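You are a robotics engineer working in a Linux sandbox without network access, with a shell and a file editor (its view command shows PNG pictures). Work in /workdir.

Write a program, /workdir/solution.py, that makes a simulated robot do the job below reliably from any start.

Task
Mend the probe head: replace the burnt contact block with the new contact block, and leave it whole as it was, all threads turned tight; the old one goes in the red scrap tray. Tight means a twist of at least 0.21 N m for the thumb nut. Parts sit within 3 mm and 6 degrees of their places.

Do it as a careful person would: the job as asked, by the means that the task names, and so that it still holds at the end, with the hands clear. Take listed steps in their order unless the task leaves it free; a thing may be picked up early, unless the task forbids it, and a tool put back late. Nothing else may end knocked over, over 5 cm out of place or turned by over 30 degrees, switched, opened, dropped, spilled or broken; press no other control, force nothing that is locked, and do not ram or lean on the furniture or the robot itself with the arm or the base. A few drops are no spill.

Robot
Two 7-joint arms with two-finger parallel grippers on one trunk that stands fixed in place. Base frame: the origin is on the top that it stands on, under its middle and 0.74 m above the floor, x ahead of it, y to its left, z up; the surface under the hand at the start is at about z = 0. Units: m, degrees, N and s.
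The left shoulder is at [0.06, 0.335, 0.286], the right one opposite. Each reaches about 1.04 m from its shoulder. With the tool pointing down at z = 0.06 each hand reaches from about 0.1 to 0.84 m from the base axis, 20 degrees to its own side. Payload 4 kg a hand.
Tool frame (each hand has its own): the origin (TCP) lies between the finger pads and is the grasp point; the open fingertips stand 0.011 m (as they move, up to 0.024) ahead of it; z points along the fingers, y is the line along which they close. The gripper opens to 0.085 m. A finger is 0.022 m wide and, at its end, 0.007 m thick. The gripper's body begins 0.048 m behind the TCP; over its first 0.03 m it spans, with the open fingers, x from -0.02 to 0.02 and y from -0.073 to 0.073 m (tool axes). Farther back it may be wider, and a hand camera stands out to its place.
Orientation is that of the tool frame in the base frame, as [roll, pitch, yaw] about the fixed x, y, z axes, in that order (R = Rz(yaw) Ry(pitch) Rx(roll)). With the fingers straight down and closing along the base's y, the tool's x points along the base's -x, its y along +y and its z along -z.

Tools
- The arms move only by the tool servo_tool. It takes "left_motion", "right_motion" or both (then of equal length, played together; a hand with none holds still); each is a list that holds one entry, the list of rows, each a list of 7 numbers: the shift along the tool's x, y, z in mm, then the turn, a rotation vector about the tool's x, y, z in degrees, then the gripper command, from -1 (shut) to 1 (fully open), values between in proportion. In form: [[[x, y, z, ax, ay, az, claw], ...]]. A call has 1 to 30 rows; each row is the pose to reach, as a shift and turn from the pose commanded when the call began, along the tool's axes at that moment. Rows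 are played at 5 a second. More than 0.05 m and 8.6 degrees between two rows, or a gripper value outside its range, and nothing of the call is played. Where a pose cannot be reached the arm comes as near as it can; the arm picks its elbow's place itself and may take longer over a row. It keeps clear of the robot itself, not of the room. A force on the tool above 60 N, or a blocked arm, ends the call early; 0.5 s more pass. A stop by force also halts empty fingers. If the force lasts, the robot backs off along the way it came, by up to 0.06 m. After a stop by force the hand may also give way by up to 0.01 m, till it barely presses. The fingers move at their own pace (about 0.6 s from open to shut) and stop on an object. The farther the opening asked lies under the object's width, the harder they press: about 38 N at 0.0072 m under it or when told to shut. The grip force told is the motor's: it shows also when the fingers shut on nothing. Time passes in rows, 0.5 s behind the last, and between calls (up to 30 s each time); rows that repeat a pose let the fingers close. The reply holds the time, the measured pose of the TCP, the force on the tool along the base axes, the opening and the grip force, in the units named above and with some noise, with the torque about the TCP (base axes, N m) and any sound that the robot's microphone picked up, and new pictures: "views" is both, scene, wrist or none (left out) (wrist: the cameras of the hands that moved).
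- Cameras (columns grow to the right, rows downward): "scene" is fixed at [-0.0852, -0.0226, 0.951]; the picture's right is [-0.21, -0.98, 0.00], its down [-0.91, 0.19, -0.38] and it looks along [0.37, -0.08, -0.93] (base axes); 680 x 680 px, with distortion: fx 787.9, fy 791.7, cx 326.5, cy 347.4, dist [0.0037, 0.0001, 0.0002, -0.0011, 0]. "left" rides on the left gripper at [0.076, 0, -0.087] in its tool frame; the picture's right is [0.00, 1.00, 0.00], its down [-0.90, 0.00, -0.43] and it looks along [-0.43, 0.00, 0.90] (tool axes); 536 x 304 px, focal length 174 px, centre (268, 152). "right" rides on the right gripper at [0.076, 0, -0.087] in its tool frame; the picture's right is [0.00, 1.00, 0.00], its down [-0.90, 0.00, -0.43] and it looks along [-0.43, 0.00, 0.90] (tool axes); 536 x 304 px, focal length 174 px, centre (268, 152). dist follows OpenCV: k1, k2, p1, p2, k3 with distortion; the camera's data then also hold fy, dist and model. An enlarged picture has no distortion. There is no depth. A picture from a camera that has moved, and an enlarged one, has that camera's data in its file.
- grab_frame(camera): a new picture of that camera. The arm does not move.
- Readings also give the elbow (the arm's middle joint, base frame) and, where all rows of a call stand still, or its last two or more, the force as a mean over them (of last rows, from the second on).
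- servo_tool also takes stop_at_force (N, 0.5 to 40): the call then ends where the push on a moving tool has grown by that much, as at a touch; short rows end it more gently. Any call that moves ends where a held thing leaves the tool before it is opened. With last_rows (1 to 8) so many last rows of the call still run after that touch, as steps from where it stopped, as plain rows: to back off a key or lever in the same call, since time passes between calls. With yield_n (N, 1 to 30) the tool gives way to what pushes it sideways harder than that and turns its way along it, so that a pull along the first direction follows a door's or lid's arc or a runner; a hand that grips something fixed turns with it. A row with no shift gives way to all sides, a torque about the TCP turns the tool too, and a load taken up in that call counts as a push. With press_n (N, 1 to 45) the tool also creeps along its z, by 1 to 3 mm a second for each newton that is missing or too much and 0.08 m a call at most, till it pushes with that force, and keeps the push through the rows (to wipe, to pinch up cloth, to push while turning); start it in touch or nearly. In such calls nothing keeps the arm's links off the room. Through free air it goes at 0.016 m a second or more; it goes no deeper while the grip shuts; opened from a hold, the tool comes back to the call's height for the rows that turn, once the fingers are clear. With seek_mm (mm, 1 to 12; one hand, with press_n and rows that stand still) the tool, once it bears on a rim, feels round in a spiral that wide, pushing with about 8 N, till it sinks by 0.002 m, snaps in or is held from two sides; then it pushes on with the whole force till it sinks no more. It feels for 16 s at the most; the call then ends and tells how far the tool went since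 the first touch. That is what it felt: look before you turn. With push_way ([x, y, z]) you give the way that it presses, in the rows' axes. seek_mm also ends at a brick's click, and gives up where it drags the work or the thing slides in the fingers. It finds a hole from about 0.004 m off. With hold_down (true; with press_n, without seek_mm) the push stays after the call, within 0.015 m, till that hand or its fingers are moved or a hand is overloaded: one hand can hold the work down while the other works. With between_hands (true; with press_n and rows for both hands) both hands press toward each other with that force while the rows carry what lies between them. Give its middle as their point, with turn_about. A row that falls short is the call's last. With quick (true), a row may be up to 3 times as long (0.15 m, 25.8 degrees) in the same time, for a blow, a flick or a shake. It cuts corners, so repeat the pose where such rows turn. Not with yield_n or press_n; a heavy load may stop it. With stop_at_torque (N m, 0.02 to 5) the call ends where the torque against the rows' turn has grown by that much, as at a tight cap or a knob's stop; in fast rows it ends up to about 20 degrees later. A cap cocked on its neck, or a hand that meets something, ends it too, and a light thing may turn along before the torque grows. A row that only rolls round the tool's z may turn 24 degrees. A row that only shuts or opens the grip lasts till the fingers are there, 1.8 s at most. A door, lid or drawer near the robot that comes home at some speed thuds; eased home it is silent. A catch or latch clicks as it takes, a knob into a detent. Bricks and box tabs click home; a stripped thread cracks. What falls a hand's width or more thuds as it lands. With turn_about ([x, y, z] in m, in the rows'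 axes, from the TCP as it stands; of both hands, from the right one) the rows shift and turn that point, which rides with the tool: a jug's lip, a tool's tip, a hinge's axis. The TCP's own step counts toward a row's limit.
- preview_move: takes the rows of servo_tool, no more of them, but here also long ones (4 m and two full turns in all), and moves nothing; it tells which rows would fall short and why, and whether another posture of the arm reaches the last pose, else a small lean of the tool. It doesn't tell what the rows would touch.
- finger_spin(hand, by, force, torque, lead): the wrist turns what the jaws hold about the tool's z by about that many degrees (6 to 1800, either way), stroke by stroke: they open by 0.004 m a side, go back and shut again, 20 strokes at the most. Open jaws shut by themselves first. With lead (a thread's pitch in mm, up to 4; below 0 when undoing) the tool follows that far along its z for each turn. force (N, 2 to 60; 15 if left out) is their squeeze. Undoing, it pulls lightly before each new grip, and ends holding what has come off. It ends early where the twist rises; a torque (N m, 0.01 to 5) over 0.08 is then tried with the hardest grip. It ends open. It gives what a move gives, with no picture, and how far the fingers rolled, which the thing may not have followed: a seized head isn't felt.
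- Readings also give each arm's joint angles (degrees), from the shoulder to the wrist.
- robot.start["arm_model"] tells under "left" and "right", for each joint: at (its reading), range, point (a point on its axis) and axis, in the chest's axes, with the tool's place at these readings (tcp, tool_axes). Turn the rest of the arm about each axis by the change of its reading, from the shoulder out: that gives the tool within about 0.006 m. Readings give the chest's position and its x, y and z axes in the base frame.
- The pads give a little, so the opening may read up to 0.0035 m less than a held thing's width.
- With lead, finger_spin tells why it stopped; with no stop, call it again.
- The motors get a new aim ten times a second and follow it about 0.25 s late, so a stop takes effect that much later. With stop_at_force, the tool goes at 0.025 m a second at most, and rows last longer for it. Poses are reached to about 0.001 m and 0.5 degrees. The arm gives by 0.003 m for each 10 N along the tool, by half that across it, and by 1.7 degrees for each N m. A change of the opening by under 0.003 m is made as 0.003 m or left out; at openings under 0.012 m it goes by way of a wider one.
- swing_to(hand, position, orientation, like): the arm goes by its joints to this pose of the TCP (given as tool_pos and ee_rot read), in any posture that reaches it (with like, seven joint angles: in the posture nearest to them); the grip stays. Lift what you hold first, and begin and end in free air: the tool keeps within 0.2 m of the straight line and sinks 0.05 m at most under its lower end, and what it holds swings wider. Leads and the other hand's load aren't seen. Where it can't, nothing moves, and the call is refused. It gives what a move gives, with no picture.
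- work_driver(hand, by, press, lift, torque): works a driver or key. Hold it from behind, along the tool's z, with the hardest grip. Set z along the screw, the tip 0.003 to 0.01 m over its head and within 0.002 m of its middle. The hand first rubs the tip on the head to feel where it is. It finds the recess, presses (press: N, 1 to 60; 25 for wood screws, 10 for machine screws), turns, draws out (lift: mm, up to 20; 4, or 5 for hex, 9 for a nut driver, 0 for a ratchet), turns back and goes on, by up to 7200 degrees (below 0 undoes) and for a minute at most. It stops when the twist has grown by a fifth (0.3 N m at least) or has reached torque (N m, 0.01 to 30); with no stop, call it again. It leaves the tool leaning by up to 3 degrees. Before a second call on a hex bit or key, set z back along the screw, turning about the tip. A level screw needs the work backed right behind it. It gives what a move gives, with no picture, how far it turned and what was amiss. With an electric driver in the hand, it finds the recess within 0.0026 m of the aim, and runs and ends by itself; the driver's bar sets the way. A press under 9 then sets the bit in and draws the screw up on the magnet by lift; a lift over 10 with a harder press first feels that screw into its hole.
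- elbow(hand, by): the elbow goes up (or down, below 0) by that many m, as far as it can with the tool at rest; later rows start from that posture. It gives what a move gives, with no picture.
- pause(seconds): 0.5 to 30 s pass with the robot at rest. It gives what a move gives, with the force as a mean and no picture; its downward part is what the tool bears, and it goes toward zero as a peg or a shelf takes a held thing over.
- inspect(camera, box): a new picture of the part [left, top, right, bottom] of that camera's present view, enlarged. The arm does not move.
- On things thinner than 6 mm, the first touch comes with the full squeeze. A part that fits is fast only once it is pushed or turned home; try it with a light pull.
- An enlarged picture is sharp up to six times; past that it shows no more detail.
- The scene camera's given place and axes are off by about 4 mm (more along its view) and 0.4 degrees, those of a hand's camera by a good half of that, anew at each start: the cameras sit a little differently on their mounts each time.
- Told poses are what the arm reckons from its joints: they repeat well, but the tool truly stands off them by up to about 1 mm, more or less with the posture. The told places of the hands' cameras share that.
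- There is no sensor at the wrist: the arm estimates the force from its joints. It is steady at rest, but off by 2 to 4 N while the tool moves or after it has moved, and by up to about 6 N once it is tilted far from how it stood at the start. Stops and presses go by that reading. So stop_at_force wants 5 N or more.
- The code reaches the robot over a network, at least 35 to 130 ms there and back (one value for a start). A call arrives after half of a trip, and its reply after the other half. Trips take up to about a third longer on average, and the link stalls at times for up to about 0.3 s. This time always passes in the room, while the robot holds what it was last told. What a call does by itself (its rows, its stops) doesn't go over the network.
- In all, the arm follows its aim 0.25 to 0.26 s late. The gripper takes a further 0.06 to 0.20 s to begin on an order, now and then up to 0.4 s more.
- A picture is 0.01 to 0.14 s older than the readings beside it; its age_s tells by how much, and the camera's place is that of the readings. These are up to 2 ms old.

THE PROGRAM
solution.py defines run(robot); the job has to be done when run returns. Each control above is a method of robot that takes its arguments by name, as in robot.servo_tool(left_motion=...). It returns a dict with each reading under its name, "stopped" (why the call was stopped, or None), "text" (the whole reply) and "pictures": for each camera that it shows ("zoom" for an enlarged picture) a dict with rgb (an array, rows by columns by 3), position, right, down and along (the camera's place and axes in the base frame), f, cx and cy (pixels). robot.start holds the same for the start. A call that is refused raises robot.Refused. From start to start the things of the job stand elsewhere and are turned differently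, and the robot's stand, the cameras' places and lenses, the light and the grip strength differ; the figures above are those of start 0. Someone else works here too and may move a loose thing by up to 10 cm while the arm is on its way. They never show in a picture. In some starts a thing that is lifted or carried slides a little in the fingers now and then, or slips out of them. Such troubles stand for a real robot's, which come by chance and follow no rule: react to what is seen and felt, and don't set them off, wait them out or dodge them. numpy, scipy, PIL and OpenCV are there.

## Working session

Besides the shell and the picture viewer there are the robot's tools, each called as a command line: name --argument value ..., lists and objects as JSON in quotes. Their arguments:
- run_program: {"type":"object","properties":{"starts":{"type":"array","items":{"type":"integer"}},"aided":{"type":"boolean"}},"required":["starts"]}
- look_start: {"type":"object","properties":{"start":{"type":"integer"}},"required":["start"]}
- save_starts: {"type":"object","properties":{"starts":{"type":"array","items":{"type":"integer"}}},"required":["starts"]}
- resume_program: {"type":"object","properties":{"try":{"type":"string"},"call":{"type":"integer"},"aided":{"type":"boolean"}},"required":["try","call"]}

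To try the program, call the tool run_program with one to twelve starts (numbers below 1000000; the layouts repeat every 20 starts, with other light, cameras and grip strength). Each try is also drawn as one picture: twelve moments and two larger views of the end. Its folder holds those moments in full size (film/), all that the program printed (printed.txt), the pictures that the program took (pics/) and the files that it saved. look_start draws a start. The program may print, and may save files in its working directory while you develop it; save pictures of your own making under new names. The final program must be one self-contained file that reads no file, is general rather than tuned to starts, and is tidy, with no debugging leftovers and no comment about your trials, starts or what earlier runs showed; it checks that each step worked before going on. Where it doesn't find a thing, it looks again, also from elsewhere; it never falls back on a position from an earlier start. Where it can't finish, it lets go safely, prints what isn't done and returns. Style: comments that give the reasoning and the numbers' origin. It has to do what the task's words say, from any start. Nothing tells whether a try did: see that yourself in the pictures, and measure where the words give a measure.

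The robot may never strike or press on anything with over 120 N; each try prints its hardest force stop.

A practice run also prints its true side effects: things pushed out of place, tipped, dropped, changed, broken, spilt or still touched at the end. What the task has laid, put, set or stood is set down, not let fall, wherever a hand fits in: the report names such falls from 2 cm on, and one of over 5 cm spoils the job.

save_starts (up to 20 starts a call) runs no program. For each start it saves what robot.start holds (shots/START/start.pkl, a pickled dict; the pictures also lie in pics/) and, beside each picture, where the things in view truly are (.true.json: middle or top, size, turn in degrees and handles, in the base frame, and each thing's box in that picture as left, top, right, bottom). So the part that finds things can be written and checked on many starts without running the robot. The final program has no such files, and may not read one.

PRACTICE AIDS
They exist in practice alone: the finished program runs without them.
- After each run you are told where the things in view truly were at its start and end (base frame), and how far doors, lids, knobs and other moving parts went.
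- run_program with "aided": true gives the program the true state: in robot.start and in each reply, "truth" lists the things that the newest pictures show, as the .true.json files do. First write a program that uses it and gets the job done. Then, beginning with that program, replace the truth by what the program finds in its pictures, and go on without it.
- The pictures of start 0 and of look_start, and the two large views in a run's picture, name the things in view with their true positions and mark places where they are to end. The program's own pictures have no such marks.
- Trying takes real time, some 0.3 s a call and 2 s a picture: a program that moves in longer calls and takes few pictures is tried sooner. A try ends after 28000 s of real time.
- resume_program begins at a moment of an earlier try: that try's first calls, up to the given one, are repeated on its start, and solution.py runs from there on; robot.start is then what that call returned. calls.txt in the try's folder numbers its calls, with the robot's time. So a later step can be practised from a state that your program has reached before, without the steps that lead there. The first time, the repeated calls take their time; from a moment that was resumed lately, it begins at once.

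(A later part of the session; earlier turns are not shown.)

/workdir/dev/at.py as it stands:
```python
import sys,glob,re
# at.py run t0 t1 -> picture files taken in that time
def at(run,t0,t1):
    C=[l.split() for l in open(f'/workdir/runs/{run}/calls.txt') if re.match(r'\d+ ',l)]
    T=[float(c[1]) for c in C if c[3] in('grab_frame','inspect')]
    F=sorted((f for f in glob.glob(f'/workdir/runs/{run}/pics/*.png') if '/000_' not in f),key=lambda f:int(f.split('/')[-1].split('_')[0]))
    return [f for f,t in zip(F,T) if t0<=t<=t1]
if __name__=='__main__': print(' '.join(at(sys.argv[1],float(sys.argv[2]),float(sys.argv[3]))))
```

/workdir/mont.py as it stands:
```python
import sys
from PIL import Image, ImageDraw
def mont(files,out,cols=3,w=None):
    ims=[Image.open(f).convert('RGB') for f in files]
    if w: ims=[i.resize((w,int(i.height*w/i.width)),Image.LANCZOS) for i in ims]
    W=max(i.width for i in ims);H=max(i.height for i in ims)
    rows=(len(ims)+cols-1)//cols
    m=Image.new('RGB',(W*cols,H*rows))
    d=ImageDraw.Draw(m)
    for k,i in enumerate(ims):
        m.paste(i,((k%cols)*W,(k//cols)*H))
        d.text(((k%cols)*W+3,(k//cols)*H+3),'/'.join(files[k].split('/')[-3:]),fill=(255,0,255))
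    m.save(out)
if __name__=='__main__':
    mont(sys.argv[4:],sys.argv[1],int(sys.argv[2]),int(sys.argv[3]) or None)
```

View /tmp/m.png

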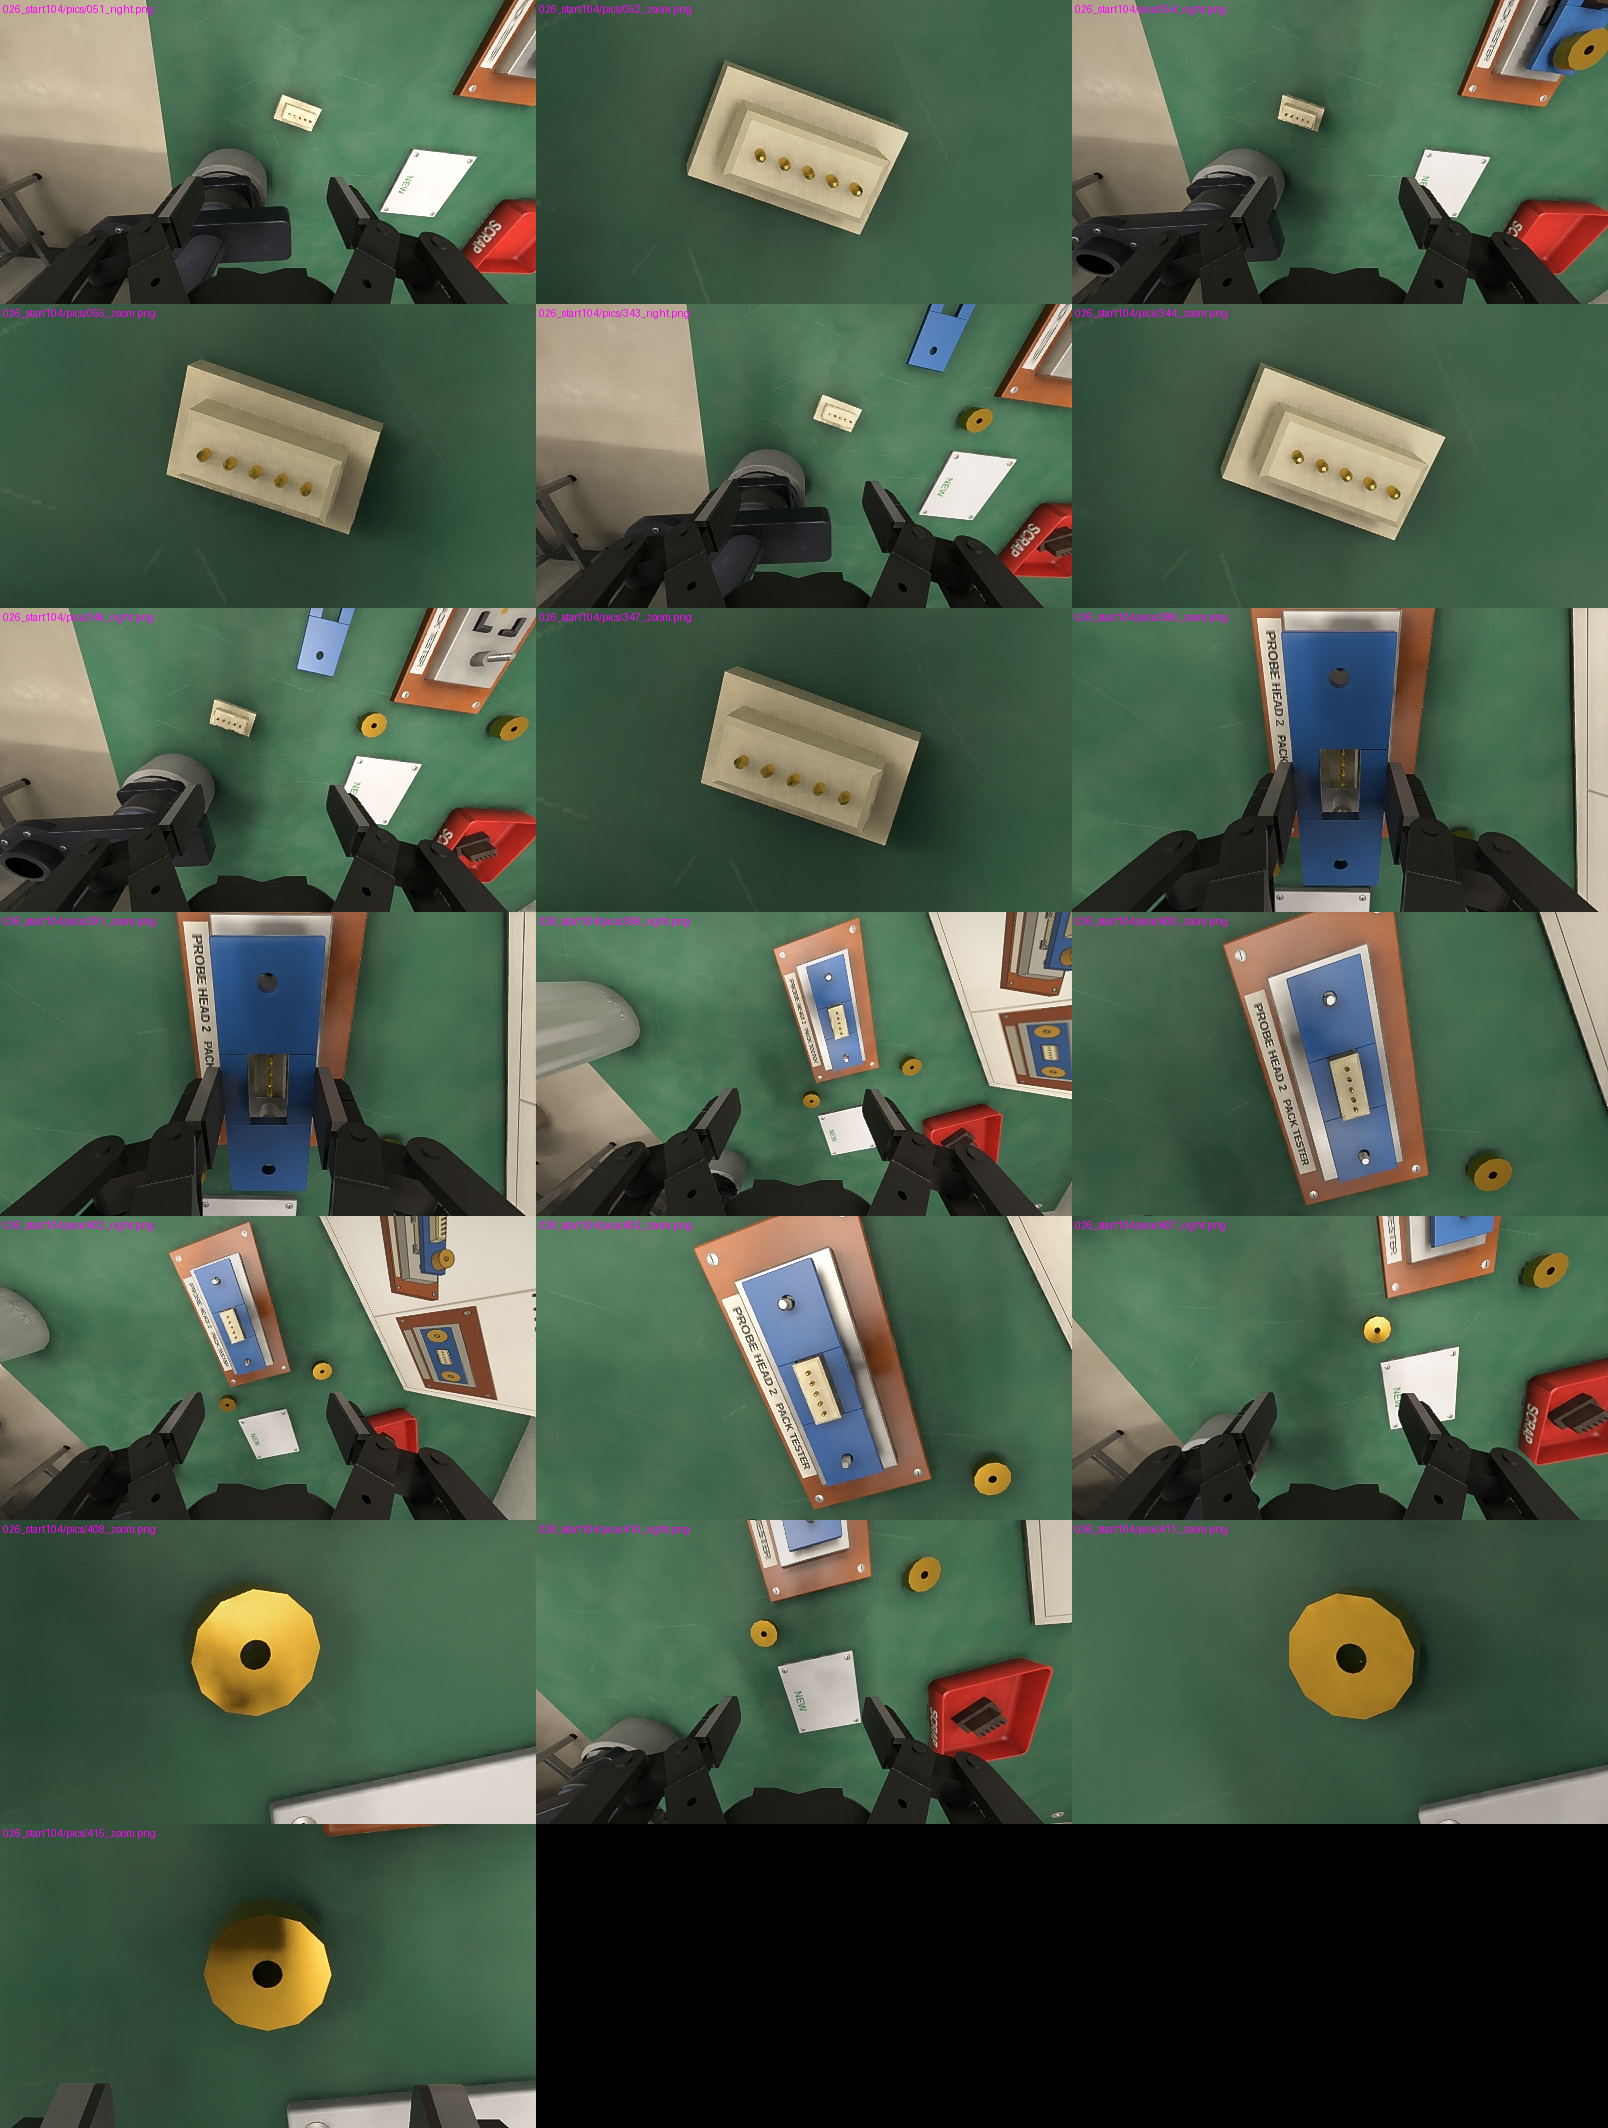

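run_program --starts '[112,113,114,115,116,117,118,119,126,130,141,153]'

```text
start 112: the program ran to its end; ended at 1413 s after 850 calls; force stops 0; side effects: none; picture: runs/027_start112/film.png
truly, at the start (base frame, m): new contact block middle [0.335, 0.021, 0.017], turned 173.0 degrees; clamp plate middle [0.199, 0.031, 0.039], turned -99.0 degrees; thumb nut middle [0.207, 0.078, 0.05], turned -99.0 degrees; thumb nut middle [0.192, -0.017, 0.05], turned -99.0 degrees; burnt contact block middle [0.199, 0.031, 0.04], turned -99.0 degrees; red scrap tray top [0.324, -0.268, 0.004], turned -96.0 degrees; leaflet middle [0.53, 0.06, 0.133], turned -100.0 degrees; red scrap tray middle [0.324, -0.268, 0.015], turned -96.0 degrees
truly, at the end (base frame, m): new contact block middle [0.199, 0.031, 0.04], turned -99.0 degrees; clamp plate middle [0.199, 0.032, 0.039], turned -99.0 degrees; thumb nut middle [0.207, 0.078, 0.05], turned 51.0 degrees; thumb nut middle [0.192, -0.017, 0.05], turned -116.0 degrees; burnt contact block middle [0.324, -0.267, 0.021], turned -166.0 degrees; red scrap tray top [0.324, -0.268, 0.004], turned -96.0 degrees; red scrap tray middle [0.324, -0.268, 0.015], turned -96.0 degrees; leaflet middle [0.53, 0.06, 0.133], turned -100.0 degrees
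Done: find the probe head
Done: find the new block
Done: take off the first thumb nut
Done: take off the second thumb nut
Done: take off the clamp plate
Done: put the burnt block in the tray
Done: fit the new block
  stopped in row 6 (right hand): the held thing left the tool; the commanded pose is now the measured one
  stopped in row 5 (right hand): the held thing left the tool; the commanded pose is now the measured one
Done: fit the clamp plate
  stopped in row 18 (right hand): the held thing left the tool; the commanded pose is now the measured one
Done: screw on the first thumb nut
Done: screw on the second thumb nut
Done: turn both nuts tight
Done: check the result

start 113: the program ran to its end; ended at 1224 s after 697 calls; force stops 0; side effects: none; picture: runs/027_start113/film.png
truly, at the start (base frame, m): new contact block middle [0.151, -0.218, 0.017], turned 91.0 degrees; clamp plate middle [0.311, 0.024, 0.039], turned -103.0 degrees; thumb nut middle [0.322, 0.071, 0.05], turned -103.0 degrees; thumb nut middle [0.3, -0.023, 0.05], turned -103.0 degrees; burnt contact block middle [0.311, 0.024, 0.04], turned -103.0 degrees; red scrap tray top [0.358, -0.305, 0.004], turned -103.0 degrees; red scrap tray middle [0.358, -0.305, 0.015], turned -103.0 degrees; leaflet middle [0.601, -0.106, 0.133], turned -107.0 degrees
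truly, at the end (base frame, m): new contact block middle [0.311, 0.024, 0.04], turned 77.0 degrees; clamp plate middle [0.31, 0.025, 0.039], turned -104.0 degrees; thumb nut middle [0.322, 0.071, 0.05], turned 173.0 degrees; thumb nut middle [0.3, -0.023, 0.05], turned 173.0 degrees; burnt contact block middle [0.346, -0.302, 0.021], turned -66.0 degrees; red scrap tray top [0.358, -0.305, 0.004], turned -103.0 degrees; red scrap tray middle [0.358, -0.305, 0.015], turned -103.0 degrees; leaflet middle [0.601, -0.106, 0.133], turned -107.0 degrees
Done: find the probe head
Done: find the new block
Done: take off the first thumb nut
Done: take off the second thumb nut
Done: take off the clamp plate
Done: put the burnt block in the tray
Done: fit the new block
Done: fit the clamp plate
Done: screw on the first thumb nut
Done: screw on the second thumb nut
Done: turn both nuts tight
Done: check the result

start 114: the program ran to its end; ended at 1098 s after 625 calls; force stops 0; side effects: none; picture: runs/027_start114/film.png
truly, at the start (base frame, m): new contact block middle [0.141, 0.212, 0.017], turned -57.0 degrees; clamp plate middle [0.288, 0.178, 0.039], turned -86.0 degrees; thumb nut middle [0.285, 0.226, 0.05], turned -86.0 degrees; thumb nut middle [0.291, 0.13, 0.05], turned -86.0 degrees; burnt contact block middle [0.288, 0.178, 0.04], turned -86.0 degrees; red scrap tray top [0.455, -0.157, 0.004], turned -85.0 degrees; leaflet middle [0.554, 0.29, 0.133], turned -76.0 degrees; red scrap tray middle [0.455, -0.157, 0.015], turned -85.0 degrees
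truly, at the end (base frame, m): new contact block middle [0.287, 0.178, 0.04], turned 94.0 degrees; clamp plate middle [0.287, 0.178, 0.039], turned -86.0 degrees; thumb nut middle [0.285, 0.226, 0.05], turned 152.0 degrees; thumb nut middle [0.291, 0.13, 0.05], turned -27.0 degrees; burnt contact block middle [0.455, -0.157, 0.021], turned -156.0 degrees; red scrap tray top [0.455, -0.157, 0.004], turned -85.0 degrees; red scrap tray middle [0.455, -0.157, 0.015], turned -85.0 degrees
Done: find the probe head
Done: find the new block
Done: take off the first thumb nut
Done: take off the second thumb nut
Done: take off the clamp plate
Done: put the burnt block in the tray
Done: fit the new block
Done: fit the clamp plate
Done: screw on the first thumb nut
Done: screw on the second thumb nut
Done: turn both nuts tight
Done: check the result

start 115: the program ran to its end; ended at 1261 s after 721 calls; force stops 0; side effects: none; picture: runs/027_start115/film.png
truly, at the start (base frame, m): new contact block middle [0.117, 0.043, 0.017], turned -114.0 degrees; clamp plate middle [0.252, 0.147, 0.039], turned -76.0 degrees; thumb nut middle [0.241, 0.193, 0.05], turned -76.0 degrees; thumb nut middle [0.264, 0.1, 0.05], turned -76.0 degrees; burnt contact block middle [0.252, 0.147, 0.04], turned -76.0 degrees; red scrap tray top [0.476, -0.149, 0.004], turned -82.0 degrees; leaflet middle [0.447, 0.326, 0.133], turned -87.0 degrees; red scrap tray middle [0.476, -0.149, 0.015], turned -82.0 degrees
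truly, at the end (base frame, m): new contact block middle [0.252, 0.146, 0.04], turned -76.0 degrees; clamp plate middle [0.252, 0.147, 0.039], turned -76.0 degrees; thumb nut middle [0.241, 0.193, 0.05], turned -161.0 degrees; thumb nut middle [0.264, 0.1, 0.05], turned -152.0 degrees; burnt contact block middle [0.474, -0.148, 0.021], turned -156.0 degrees; red scrap tray top [0.476, -0.149, 0.004], turned -82.0 degrees; red scrap tray middle [0.476, -0.149, 0.015], turned -82.0 degrees; leaflet middle [0.447, 0.326, 0.133], turned -87.0 degrees
Done: find the probe head
Done: find the new block
Done: take off the first thumb nut
Done: take off the second thumb nut
  stopped in row 11 (right hand): the held thing left the tool; the commanded pose is now the measured one
Done: take off the clamp plate
Done: put the burnt block in the tray
Done: fit the new block
Done: fit the clamp plate
Done: screw on the first thumb nut
Done: screw on the second thumb nut
Done: turn both nuts tight
Done: check the result

start 116: the program ran to its end; ended at 1287 s after 746 calls; force stops 0; side effects: none; picture: runs/027_start116/film.png
truly, at the start (base frame, m): new contact block middle [0.307, 0.078, 0.023], turned -166.0 degrees; clamp plate middle [0.437, 0.182, 0.039], turned -146.0 degrees; thumb nut middle [0.477, 0.209, 0.05], turned -146.0 degrees; thumb nut middle [0.397, 0.155, 0.05], turned -146.0 degrees; burnt contact block middle [0.437, 0.182, 0.04], turned -146.0 degrees; red scrap tray top [0.255, -0.117, 0.004], turned -158.0 degrees; leaflet middle [0.597, 0.044, 0.133], turned -139.0 degrees; red scrap tray middle [0.255, -0.117, 0.015], turned -158.0 degrees
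truly, at the end (base frame, m): new contact block middle [0.436, 0.182, 0.04], turned -146.0 degrees; clamp plate middle [0.436, 0.183, 0.039], turned -146.0 degrees; thumb nut middle [0.477, 0.209, 0.05], turned 112.0 degrees; thumb nut middle [0.397, 0.155, 0.05], turned -61.0 degrees; burnt contact block middle [0.255, -0.116, 0.021], turned 113.0 degrees; red scrap tray top [0.255, -0.117, 0.004], turned -158.0 degrees; red scrap tray middle [0.255, -0.117, 0.015], turned -158.0 degrees; leaflet middle [0.597, 0.044, 0.133], turned -139.0 degrees
Done: find the probe head
Done: find the new block
  stopped in row 9 (left hand): the held thing left the tool; the commanded pose is now the measured one
Done: take off the first thumb nut
Done: take off the second thumb nut
Done: take off the clamp plate
Done: put the burnt block in the tray
Done: fit the new block
  the clamp plate has slipped
  there is no room to lay the clamp plate down
  there is no room to lay the clamp plate down
  there is no room to lay the clamp plate down
Done: fit the clamp plate
Done: screw on the first thumb nut
Done: screw on the second thumb nut
Done: turn both nuts tight
Done: check the result

start 117: the program ran to its end; ended at 1204 s after 700 calls; force stops 0; side effects: none; picture: runs/027_start117/film.png
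truly, at the start (base frame, m): new contact block middle [0.57, -0.108, 0.023], turned 28.0 degrees; clamp plate middle [0.365, -0.051, 0.039], turned -11.0 degrees; thumb nut middle [0.318, -0.042, 0.05], turned -11.0 degrees; thumb nut middle [0.412, -0.06, 0.05], turned -11.0 degrees; burnt contact block middle [0.365, -0.051, 0.04], turned -11.0 degrees; red scrap tray top [0.705, 0.064, 0.004], turned -40.0 degrees; leaflet middle [0.371, 0.169, 0.133], turned -27.0 degrees; red scrap tray middle [0.705, 0.064, 0.015], turned -40.0 degrees
truly, at the end (base frame, m): new contact block middle [0.365, -0.051, 0.04], turned -11.0 degrees; clamp plate middle [0.364, -0.051, 0.039], turned -11.0 degrees; thumb nut middle [0.318, -0.042, 0.049], turned 42.0 degrees; thumb nut middle [0.412, -0.06, 0.05], turned -121.0 degrees; burnt contact block middle [0.697, 0.055, 0.021], turned -24.0 degrees; red scrap tray top [0.705, 0.064, 0.004], turned -40.0 degrees; red scrap tray middle [0.705, 0.064, 0.015], turned -40.0 degrees; leaflet middle [0.371, 0.169, 0.133], turned -27.0 degrees
Done: find the probe head
Done: find the new block
Done: take off the first thumb nut
Done: take off the second thumb nut
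Done: take off the clamp plate
Done: put the burnt block in the tray
Done: fit the new block
Done: fit the clamp plate
Done: screw on the first thumb nut
Done: screw on the second thumb nut
Done: turn both nuts tight
Done: check the result

start 118: the program ran to its end; ended at 1315 s after 965 calls; force stops 1, the hardest at 60 N; side effects: none; picture: runs/027_start118/film.png
truly, at the start (base frame, m): new contact block middle [0.142, 0.182, 0.017], turned -51.0 degrees; clamp plate middle [0.275, 0.148, 0.039], turned -98.0 degrees; thumb nut middle [0.282, 0.196, 0.05], turned -98.0 degrees; thumb nut middle [0.268, 0.101, 0.05], turned -98.0 degrees; burnt contact block middle [0.275, 0.148, 0.04], turned -98.0 degrees; red scrap tray top [0.443, -0.168, 0.004], turned -94.0 degrees; red scrap tray middle [0.443, -0.168, 0.015], turned -94.0 degrees; leaflet middle [0.571, 0.222, 0.133], turned -108.0 degrees
truly, at the end (base frame, m): new contact block middle [0.275, 0.148, 0.041], turned -99.0 degrees; clamp plate middle [0.296, -0.05, 0.02], turned -117.0 degrees; thumb nut middle [0.18, 0.051, 0.008], turned 153.0 degrees; thumb nut middle [0.27, 0.025, 0.008], turned 143.0 degrees; burnt contact block middle [0.443, -0.168, 0.021], turned -156.0 degrees; red scrap tray top [0.443, -0.168, 0.004], turned -94.0 degrees; red scrap tray middle [0.443, -0.168, 0.015], turned -94.0 degrees; leaflet middle [0.571, 0.222, 0.133], turned -108.0 degrees
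Done: find the probe head
Done: find the new block
Done: take off the first thumb nut
Done: take off the second thumb nut
Done: take off the clamp plate
Done: put the burnt block in the tray
Done: fit the new block
  stopped in row 7 (right hand): the held thing left the tool; the commanded pose is now the measured one
  stopped in row 7 (right hand): the held thing left the tool; the commanded pose is now the measured one
  the jaws missed the clamp plate
  the clamp plate is nowhere to be seen
  the clamp plate is nowhere to be seen
  the clamp plate is nowhere to be seen
  the clamp plate is nowhere to be seen
  the clamp plate is nowhere to be seen
  the clamp plate is nowhere to be seen
  the clamp plate is nowhere to be seen
  the clamp plate is nowhere to be seen
  the clamp plate is nowhere to be seen
  the clamp plate is nowhere to be seen
  the right hand cannot get at the clamp plate
  the clamp plate is nowhere to be seen
  the clamp plate is nowhere to be seen
Stopped: sixteen attempts at the clamp plate have failed.  Not done: fit the clamp plate; screw on the first thumb nut; screw on the second thumb nut; turn both nuts tight; check the result.

start 119: the program ran to its end; ended at 1232 s after 697 calls; force stops 0; side effects: none; picture: runs/027_start119/film.png
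truly, at the start (base frame, m): new contact block middle [0.162, 0.163, 0.017], turned 122.0 degrees; clamp plate middle [0.263, 0.203, 0.039], turned -83.0 degrees; thumb nut middle [0.257, 0.25, 0.05], turned -83.0 degrees; thumb nut middle [0.268, 0.155, 0.05], turned -83.0 degrees; burnt contact block middle [0.263, 0.203, 0.04], turned -83.0 degrees; red scrap tray top [0.46, -0.086, 0.004], turned -99.0 degrees; red scrap tray middle [0.46, -0.086, 0.015], turned -99.0 degrees; leaflet middle [0.449, 0.315, 0.133], turned -78.0 degrees
truly, at the end (base frame, m): new contact block middle [0.262, 0.202, 0.04], turned 97.0 degrees; clamp plate middle [0.262, 0.202, 0.039], turned -83.0 degrees; thumb nut middle [0.257, 0.25, 0.05], turned 155.0 degrees; thumb nut middle [0.268, 0.155, 0.05], turned -117.0 degrees; burnt contact block middle [0.461, -0.085, 0.021], turned -148.0 degrees; red scrap tray top [0.46, -0.086, 0.004], turned -99.0 degrees; red scrap tray middle [0.46, -0.086, 0.015], turned -99.0 degrees
Done: find the probe head
Done: find the new block
Done: take off the first thumb nut
Done: take off the second thumb nut
Done: take off the clamp plate
Done: put the burnt block in the tray
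Done: fit the new block
Done: fit the clamp plate
Done: screw on the first thumb nut
Done: screw on the second thumb nut
Done: turn both nuts tight
Done: check the result

start 126: the program ran to its end; ended at 1310 s after 814 calls; force stops 0; side effects: none; picture: runs/027_start126/film.png
truly, at the start (base frame, m): new contact block middle [0.26, -0.115, 0.023], turned -73.0 degrees; clamp plate middle [0.28, 0.146, 0.039], turned -87.0 degrees; thumb nut middle [0.278, 0.194, 0.05], turned -87.0 degrees; thumb nut middle [0.283, 0.098, 0.05], turned -87.0 degrees; burnt contact block middle [0.28, 0.146, 0.04], turned -87.0 degrees; red scrap tray top [0.492, -0.157, 0.004], turned -69.0 degrees; leaflet middle [0.465, 0.227, 0.133], turned -93.0 degrees; red scrap tray middle [0.492, -0.157, 0.015], turned -69.0 degrees
truly, at the end (base frame, m): new contact block middle [0.28, 0.146, 0.04], turned -87.0 degrees; clamp plate middle [0.28, 0.146, 0.039], turned -87.0 degrees; thumb nut middle [0.278, 0.194, 0.05], turned -147.0 degrees; thumb nut middle [0.283, 0.098, 0.05], turned 90.0 degrees; burnt contact block middle [0.492, -0.156, 0.021], turned -157.0 degrees; red scrap tray top [0.492, -0.157, 0.004], turned -69.0 degrees; red scrap tray middle [0.492, -0.157, 0.015], turned -69.0 degrees; leaflet middle [0.465, 0.227, 0.133], turned -93.0 degrees
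Done: find the probe head
Done: find the new block
Done: take off the first thumb nut
Done: take off the second thumb nut
  stopped in row 16 (right hand): the held thing left the tool; the commanded pose is now the measured one
Done: take off the clamp plate
Done: put the burnt block in the tray
  the new block sits askew in the fingers
  stopped in row 7 (right hand): the held thing left the tool; the commanded pose is now the measured one
Done: fit the new block
Done: fit the clamp plate
Done: screw on the first thumb nut
Done: screw on the second thumb nut
Done: turn both nuts tight
Done: check the result

start 130: the program ran to its end; ended at 1209 s after 695 calls; force stops 0; side effects: none; picture: runs/027_start130/film.png
truly, at the start (base frame, m): new contact block middle [0.435, 0.235, 0.017], turned -145.0 degrees; clamp plate middle [0.308, 0.187, 0.039], turned -89.0 degrees; thumb nut middle [0.307, 0.235, 0.05], turned -89.0 degrees; thumb nut middle [0.309, 0.139, 0.05], turned -89.0 degrees; burnt contact block middle [0.308, 0.187, 0.04], turned -89.0 degrees; red scrap tray top [0.524, -0.1, 0.004], turned -111.0 degrees; leaflet middle [0.606, 0.301, 0.133], turned -87.0 degrees; red scrap tray middle [0.524, -0.1, 0.015], turned -111.0 degrees
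truly, at the end (base frame, m): new contact block middle [0.308, 0.187, 0.04], turned -89.0 degrees; clamp plate middle [0.307, 0.187, 0.039], turned -89.0 degrees; thumb nut middle [0.307, 0.235, 0.05], turned 152.0 degrees; thumb nut middle [0.309, 0.139, 0.05], turned -139.0 degrees; burnt contact block middle [0.525, -0.099, 0.021], turned -153.0 degrees; red scrap tray top [0.525, -0.1, 0.004], turned -111.0 degrees; red scrap tray middle [0.525, -0.1, 0.015], turned -111.0 degrees
Done: find the probe head
Done: find the new block
Done: take off the first thumb nut
Done: take off the second thumb nut
Done: take off the clamp plate
Done: put the burnt block in the tray
Done: fit the new block
Done: fit the clamp plate
Done: screw on the first thumb nut
Done: screw on the second thumb nut
Done: turn both nuts tight
Done: check the result

start 141: the program ran to its end; ended at 1141 s after 647 calls; force stops 0; side effects: none; picture: runs/027_start141/film.png
truly, at the start (base frame, m): new contact block middle [0.147, 0.005, 0.023], turned 145.0 degrees; clamp plate middle [0.256, 0.131, 0.039], turned -133.0 degrees; thumb nut middle [0.289, 0.167, 0.05], turned -133.0 degrees; thumb nut middle [0.224, 0.096, 0.05], turned -133.0 degrees; burnt contact block middle [0.256, 0.131, 0.04], turned -133.0 degrees; red scrap tray top [0.176, -0.15, 0.004], turned -161.0 degrees; leaflet middle [0.498, 0.024, 0.133], turned -144.0 degrees; red scrap tray middle [0.176, -0.15, 0.015], turned -161.0 degrees
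truly, at the end (base frame, m): clamp plate middle [0.255, 0.131, 0.039], turned -133.0 degrees; thumb nut middle [0.289, 0.167, 0.05], turned 104.0 degrees; burnt contact block middle [0.176, -0.15, 0.021], turned -122.0 degrees; red scrap tray top [0.176, -0.15, 0.004], turned -161.0 degrees; red scrap tray middle [0.176, -0.15, 0.015], turned -161.0 degrees; leaflet middle [0.498, 0.024, 0.133], turned -144.0 degrees
Done: find the probe head
Done: find the new block
Done: take off the first thumb nut
Done: take off the second thumb nut
Done: take off the clamp plate
Done: put the burnt block in the tray
Done: fit the new block
Done: fit the clamp plate
Done: screw on the first thumb nut
Done: screw on the second thumb nut
Done: turn both nuts tight
Done: check the result

start 153: the program ran to its end; ended at 1179 s after 662 calls; force stops 0; side effects: none; picture: runs/027_start153/film.png
truly, at the start (base frame, m): new contact block middle [0.151, -0.218, 0.017], turned 91.0 degrees; clamp plate middle [0.311, 0.024, 0.039], turned -103.0 degrees; thumb nut middle [0.322, 0.071, 0.05], turned -103.0 degrees; thumb nut middle [0.3, -0.023, 0.05], turned -103.0 degrees; burnt contact block middle [0.311, 0.024, 0.04], turned -103.0 degrees; red scrap tray top [0.358, -0.305, 0.004], turned -103.0 degrees; leaflet middle [0.601, -0.106, 0.133], turned -107.0 degrees; red scrap tray middle [0.358, -0.305, 0.015], turned -103.0 degrees
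truly, at the end (base frame, m): new contact block middle [0.311, 0.024, 0.04], turned 77.0 degrees; clamp plate middle [0.31, 0.024, 0.039], turned -104.0 degrees; thumb nut middle [0.322, 0.071, 0.05], turned -71.0 degrees; thumb nut middle [0.3, -0.023, 0.05], turned -174.0 degrees; burnt contact block middle [0.346, -0.302, 0.021], turned -66.0 degrees; red scrap tray top [0.358, -0.305, 0.004], turned -103.0 degrees; red scrap tray middle [0.358, -0.305, 0.015], turned -103.0 degrees; leaflet middle [0.601, -0.106, 0.133], turned -107.0 degrees
Done: find the probe head
Done: find the new block
Done: take off the first thumb nut
Done: take off the second thumb nut
Done: take off the clamp plate
Done: put the burnt block in the tray
  the new block has been moved
Done: fit the new block
Done: fit the clamp plate
Done: screw on the first thumb nut
Done: screw on the second thumb nut
Done: turn both nuts tight
Done: check the result
```

View /workdir/runs/027_start118/film.png

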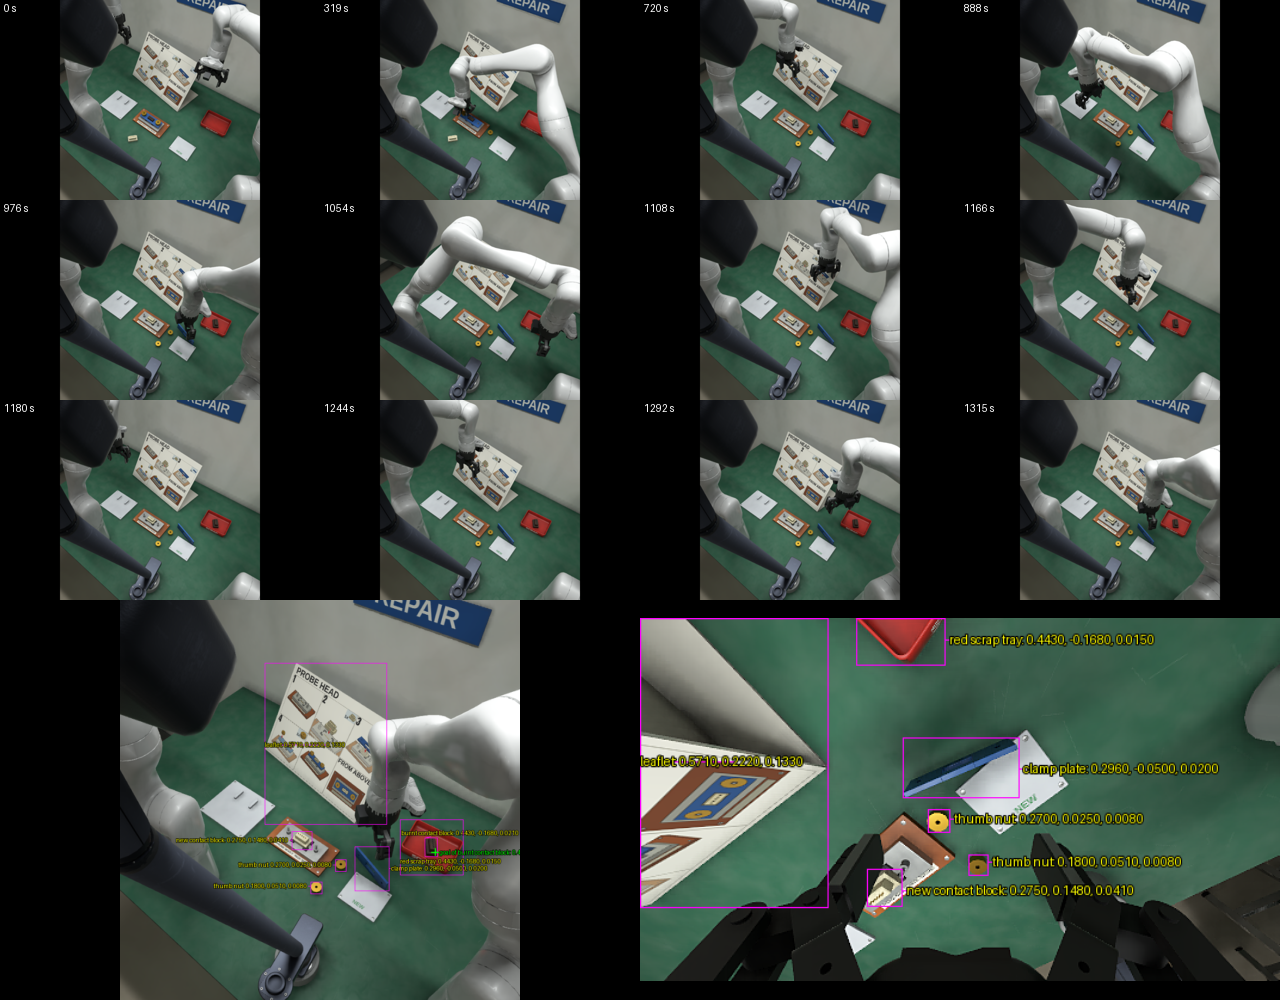

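```bash
cd /workdir && ls runs/027_start141/film; awk '{print $1,$2,$4,$5,$6,$7,$8,$9,$10,$11,$12}' runs/027_start118/calls.txt | awk '$2>600 && $2<800' | awk '{printf "%s:%s:%s%s ", $1,$2,substr($3,1,1),($4!=""?"["$4" "$5" "$6" "$7" "$8"]":"")}'; grep -v "s servo_tool$\|s inspect$\|s grab_frame$\|s preview_move$" runs/027_start118/calls.txt | head -30
```

```text
00_0s.png
01_48s.png
02_87s.png
03_138s.png
04_191s.png
05_272s.png
06_436s.png
07_559s.png
08_730s.png
09_863s.png
10_1008s.png
11_1141s.png
351:600.2:s 352:601.1:s 353:602.5:s 354:602.5:p 355:604.3:s 356:604.3:g 357:604.4:i 358:606.1:s 359:606.2:g 360:606.2:i 361:608.0:p 362:609.0:s 363:610.7:s 364:610.8:i 365:614.9:s 366:616.1:s 367:617.7:s 368:619.0:s 369:620.0:s 370:620.9:s 371:620.9:p 372:622.7:s 373:622.7:g 374:622.8:p 375:626.1:s 376:626.2:g 377:626.2:p 378:632.0:s 379:633.3:e 380:633.3:g 381:633.4:i 382:635.2:s 383:635.2:g 384:635.3:g 385:635.4:g 386:635.4:p 387:638.8:s 388:638.8:g 389:638.9:p 390:642.2:s 391:642.3:g 392:642.4:p 393:648.1:s 394:648.1:g 395:648.2:p 396:652.0:s 397:652.0:g 398:652.1:g 399:652.1:p 400:654.7:s 401:654.7:g 402:654.8:g 403:654.9:p 404:658.4:s 405:658.4:g 406:658.4:g 407:658.5:p 408:663.1:s 409:663.1:g 410:663.2:g 411:663.3:p 412:666.6:s 413:666.6:g 414:666.7:p 415:670.0:s 416:670.1:g 417:670.1:p 418:675.9:s 419:676.0:g 420:677.1:s 421:682.5:s 422:683.7:e 423:683.8:p 424:690.3:s 425:691.0:s 426:691.1:g 427:691.1:i 428:692.9:s 429:693.0:g 430:693.0:p 431:696.4:s 432:696.4:g 433:696.5:p 434:702.2:s 435:704.1:e 436:704.2:g 437:704.2:g 438:704.3:g 439:704.4:p 440:708.5:s 441:708.6:g 442:708.6:g 443:708.7:p 444:711.2:s 445:711.3:g 446:711.3:g 447:711.4:p 448:714.4:s 449:714.4:g 450:714.5:g 451:714.6:p 452:719.1:s 453:720.0:e 454:720.0:g 455:720.0:g 456:720.1:p 457:722.7:s 458:724.7:e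 459:724.8:g 460:724.8:g 461:724.9:p 462:727.4:s 463:727.5:g 464:727.5:g 465:729.9:s 466:730.0:p 467:735.7:s 468:735.8:g 469:735.8:p 470:739.2:s 471:739.2:g 472:739.3:p 473:745.0:s 474:745.1:g 475:745.1:i 476:746.9:s 477:747.0:g 478:747.0:g 479:747.0:g 480:747.1:p 481:750.5:s 482:750.5:g 483:750.6:p 484:754.0:s 485:754.0:g 486:754.0:p 487:759.8:s 488:761.0:e 489:761.0:g 490:761.1:p 491:764.8:s 492:764.9:g 493:764.9:g 494:765.0:p 495:767.5:s 496:767.6:g 497:767.6:g 498:767.7:p 499:771.1:s 500:771.1:g 501:771.2:g 502:771.2:p 503:775.8:s 504:775.8:g 505:775.9:g 506:776.0:p 507:779.3:s 508:779.4:g 509:779.4:p 510:782.8:s 511:782.8:g 512:782.9:p 513:788.6:s 514:788.7:g 515:789.8:s 516:795.2:s 517:796.5:e 518:796.6:p 4 8.6 s elbow
38 48.8 s elbow
294 527.1 s elbow
379 633.3 s elbow
422 683.7 s elbow
435 704.1 s elbow
453 720.0 s elbow
458 724.7 s elbow
488 761.0 s elbow
517 796.5 s elbow
530 817.0 s elbow
552 835.5 s elbow
557 840.2 s elbow
566 853.0 s elbow
612 908.8 s elbow
617 918.4 s elbow
627 931.7 s elbow
645 947.5 s elbow
650 951.1 s elbow
655 955.0 s elbow
659 958.5 s elbow
707 1017.8 s elbow
711 1025.2 s elbow
749 1064.8 s elbow
753 1068.2 s elbow
779 1101.1 s elbow
813 1141.5 s elbow
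826 1161.4 s elbow
848 1179.7 s elbow
853 1183.3 s elbow
```

```bash
cd /workdir && python mont.py /tmp/m.png 4 400 $(python dev/at.py 027_start118 562 636) ; awk '$2>555 && $2<600' runs/027_start118/calls.txt | awk '{printf "%s:%s:%s ", $1,$2,substr($4,1,1)}'; python - <<'E'
from PIL import Image
a=Image.open('/workdir/runs/027_start141/film.png').crop((0,600,1280,1000)); a.save('/tmp/a.png')
E
```

```text
319:559.6:p 320:562.7:s 321:562.8:g 322:562.8:i 323:564.8:s 324:564.9:g 325:564.9:i 326:566.9:p 327:568.0:s 328:570.2:s 329:570.2:i 330:574.2:s 331:575.4:s 332:577.1:s 333:578.2:s 334:579.2:s 335:580.5:s 336:580.5:p 337:582.7:s 338:582.7:g 339:582.8:i 340:584.8:s 341:584.8:g 342:584.9:i 343:586.7:p 344:587.7:s 345:589.9:s 346:589.9:i 347:593.9:s 348:595.0:s 349:597.5:s 350:599.3:s 
```

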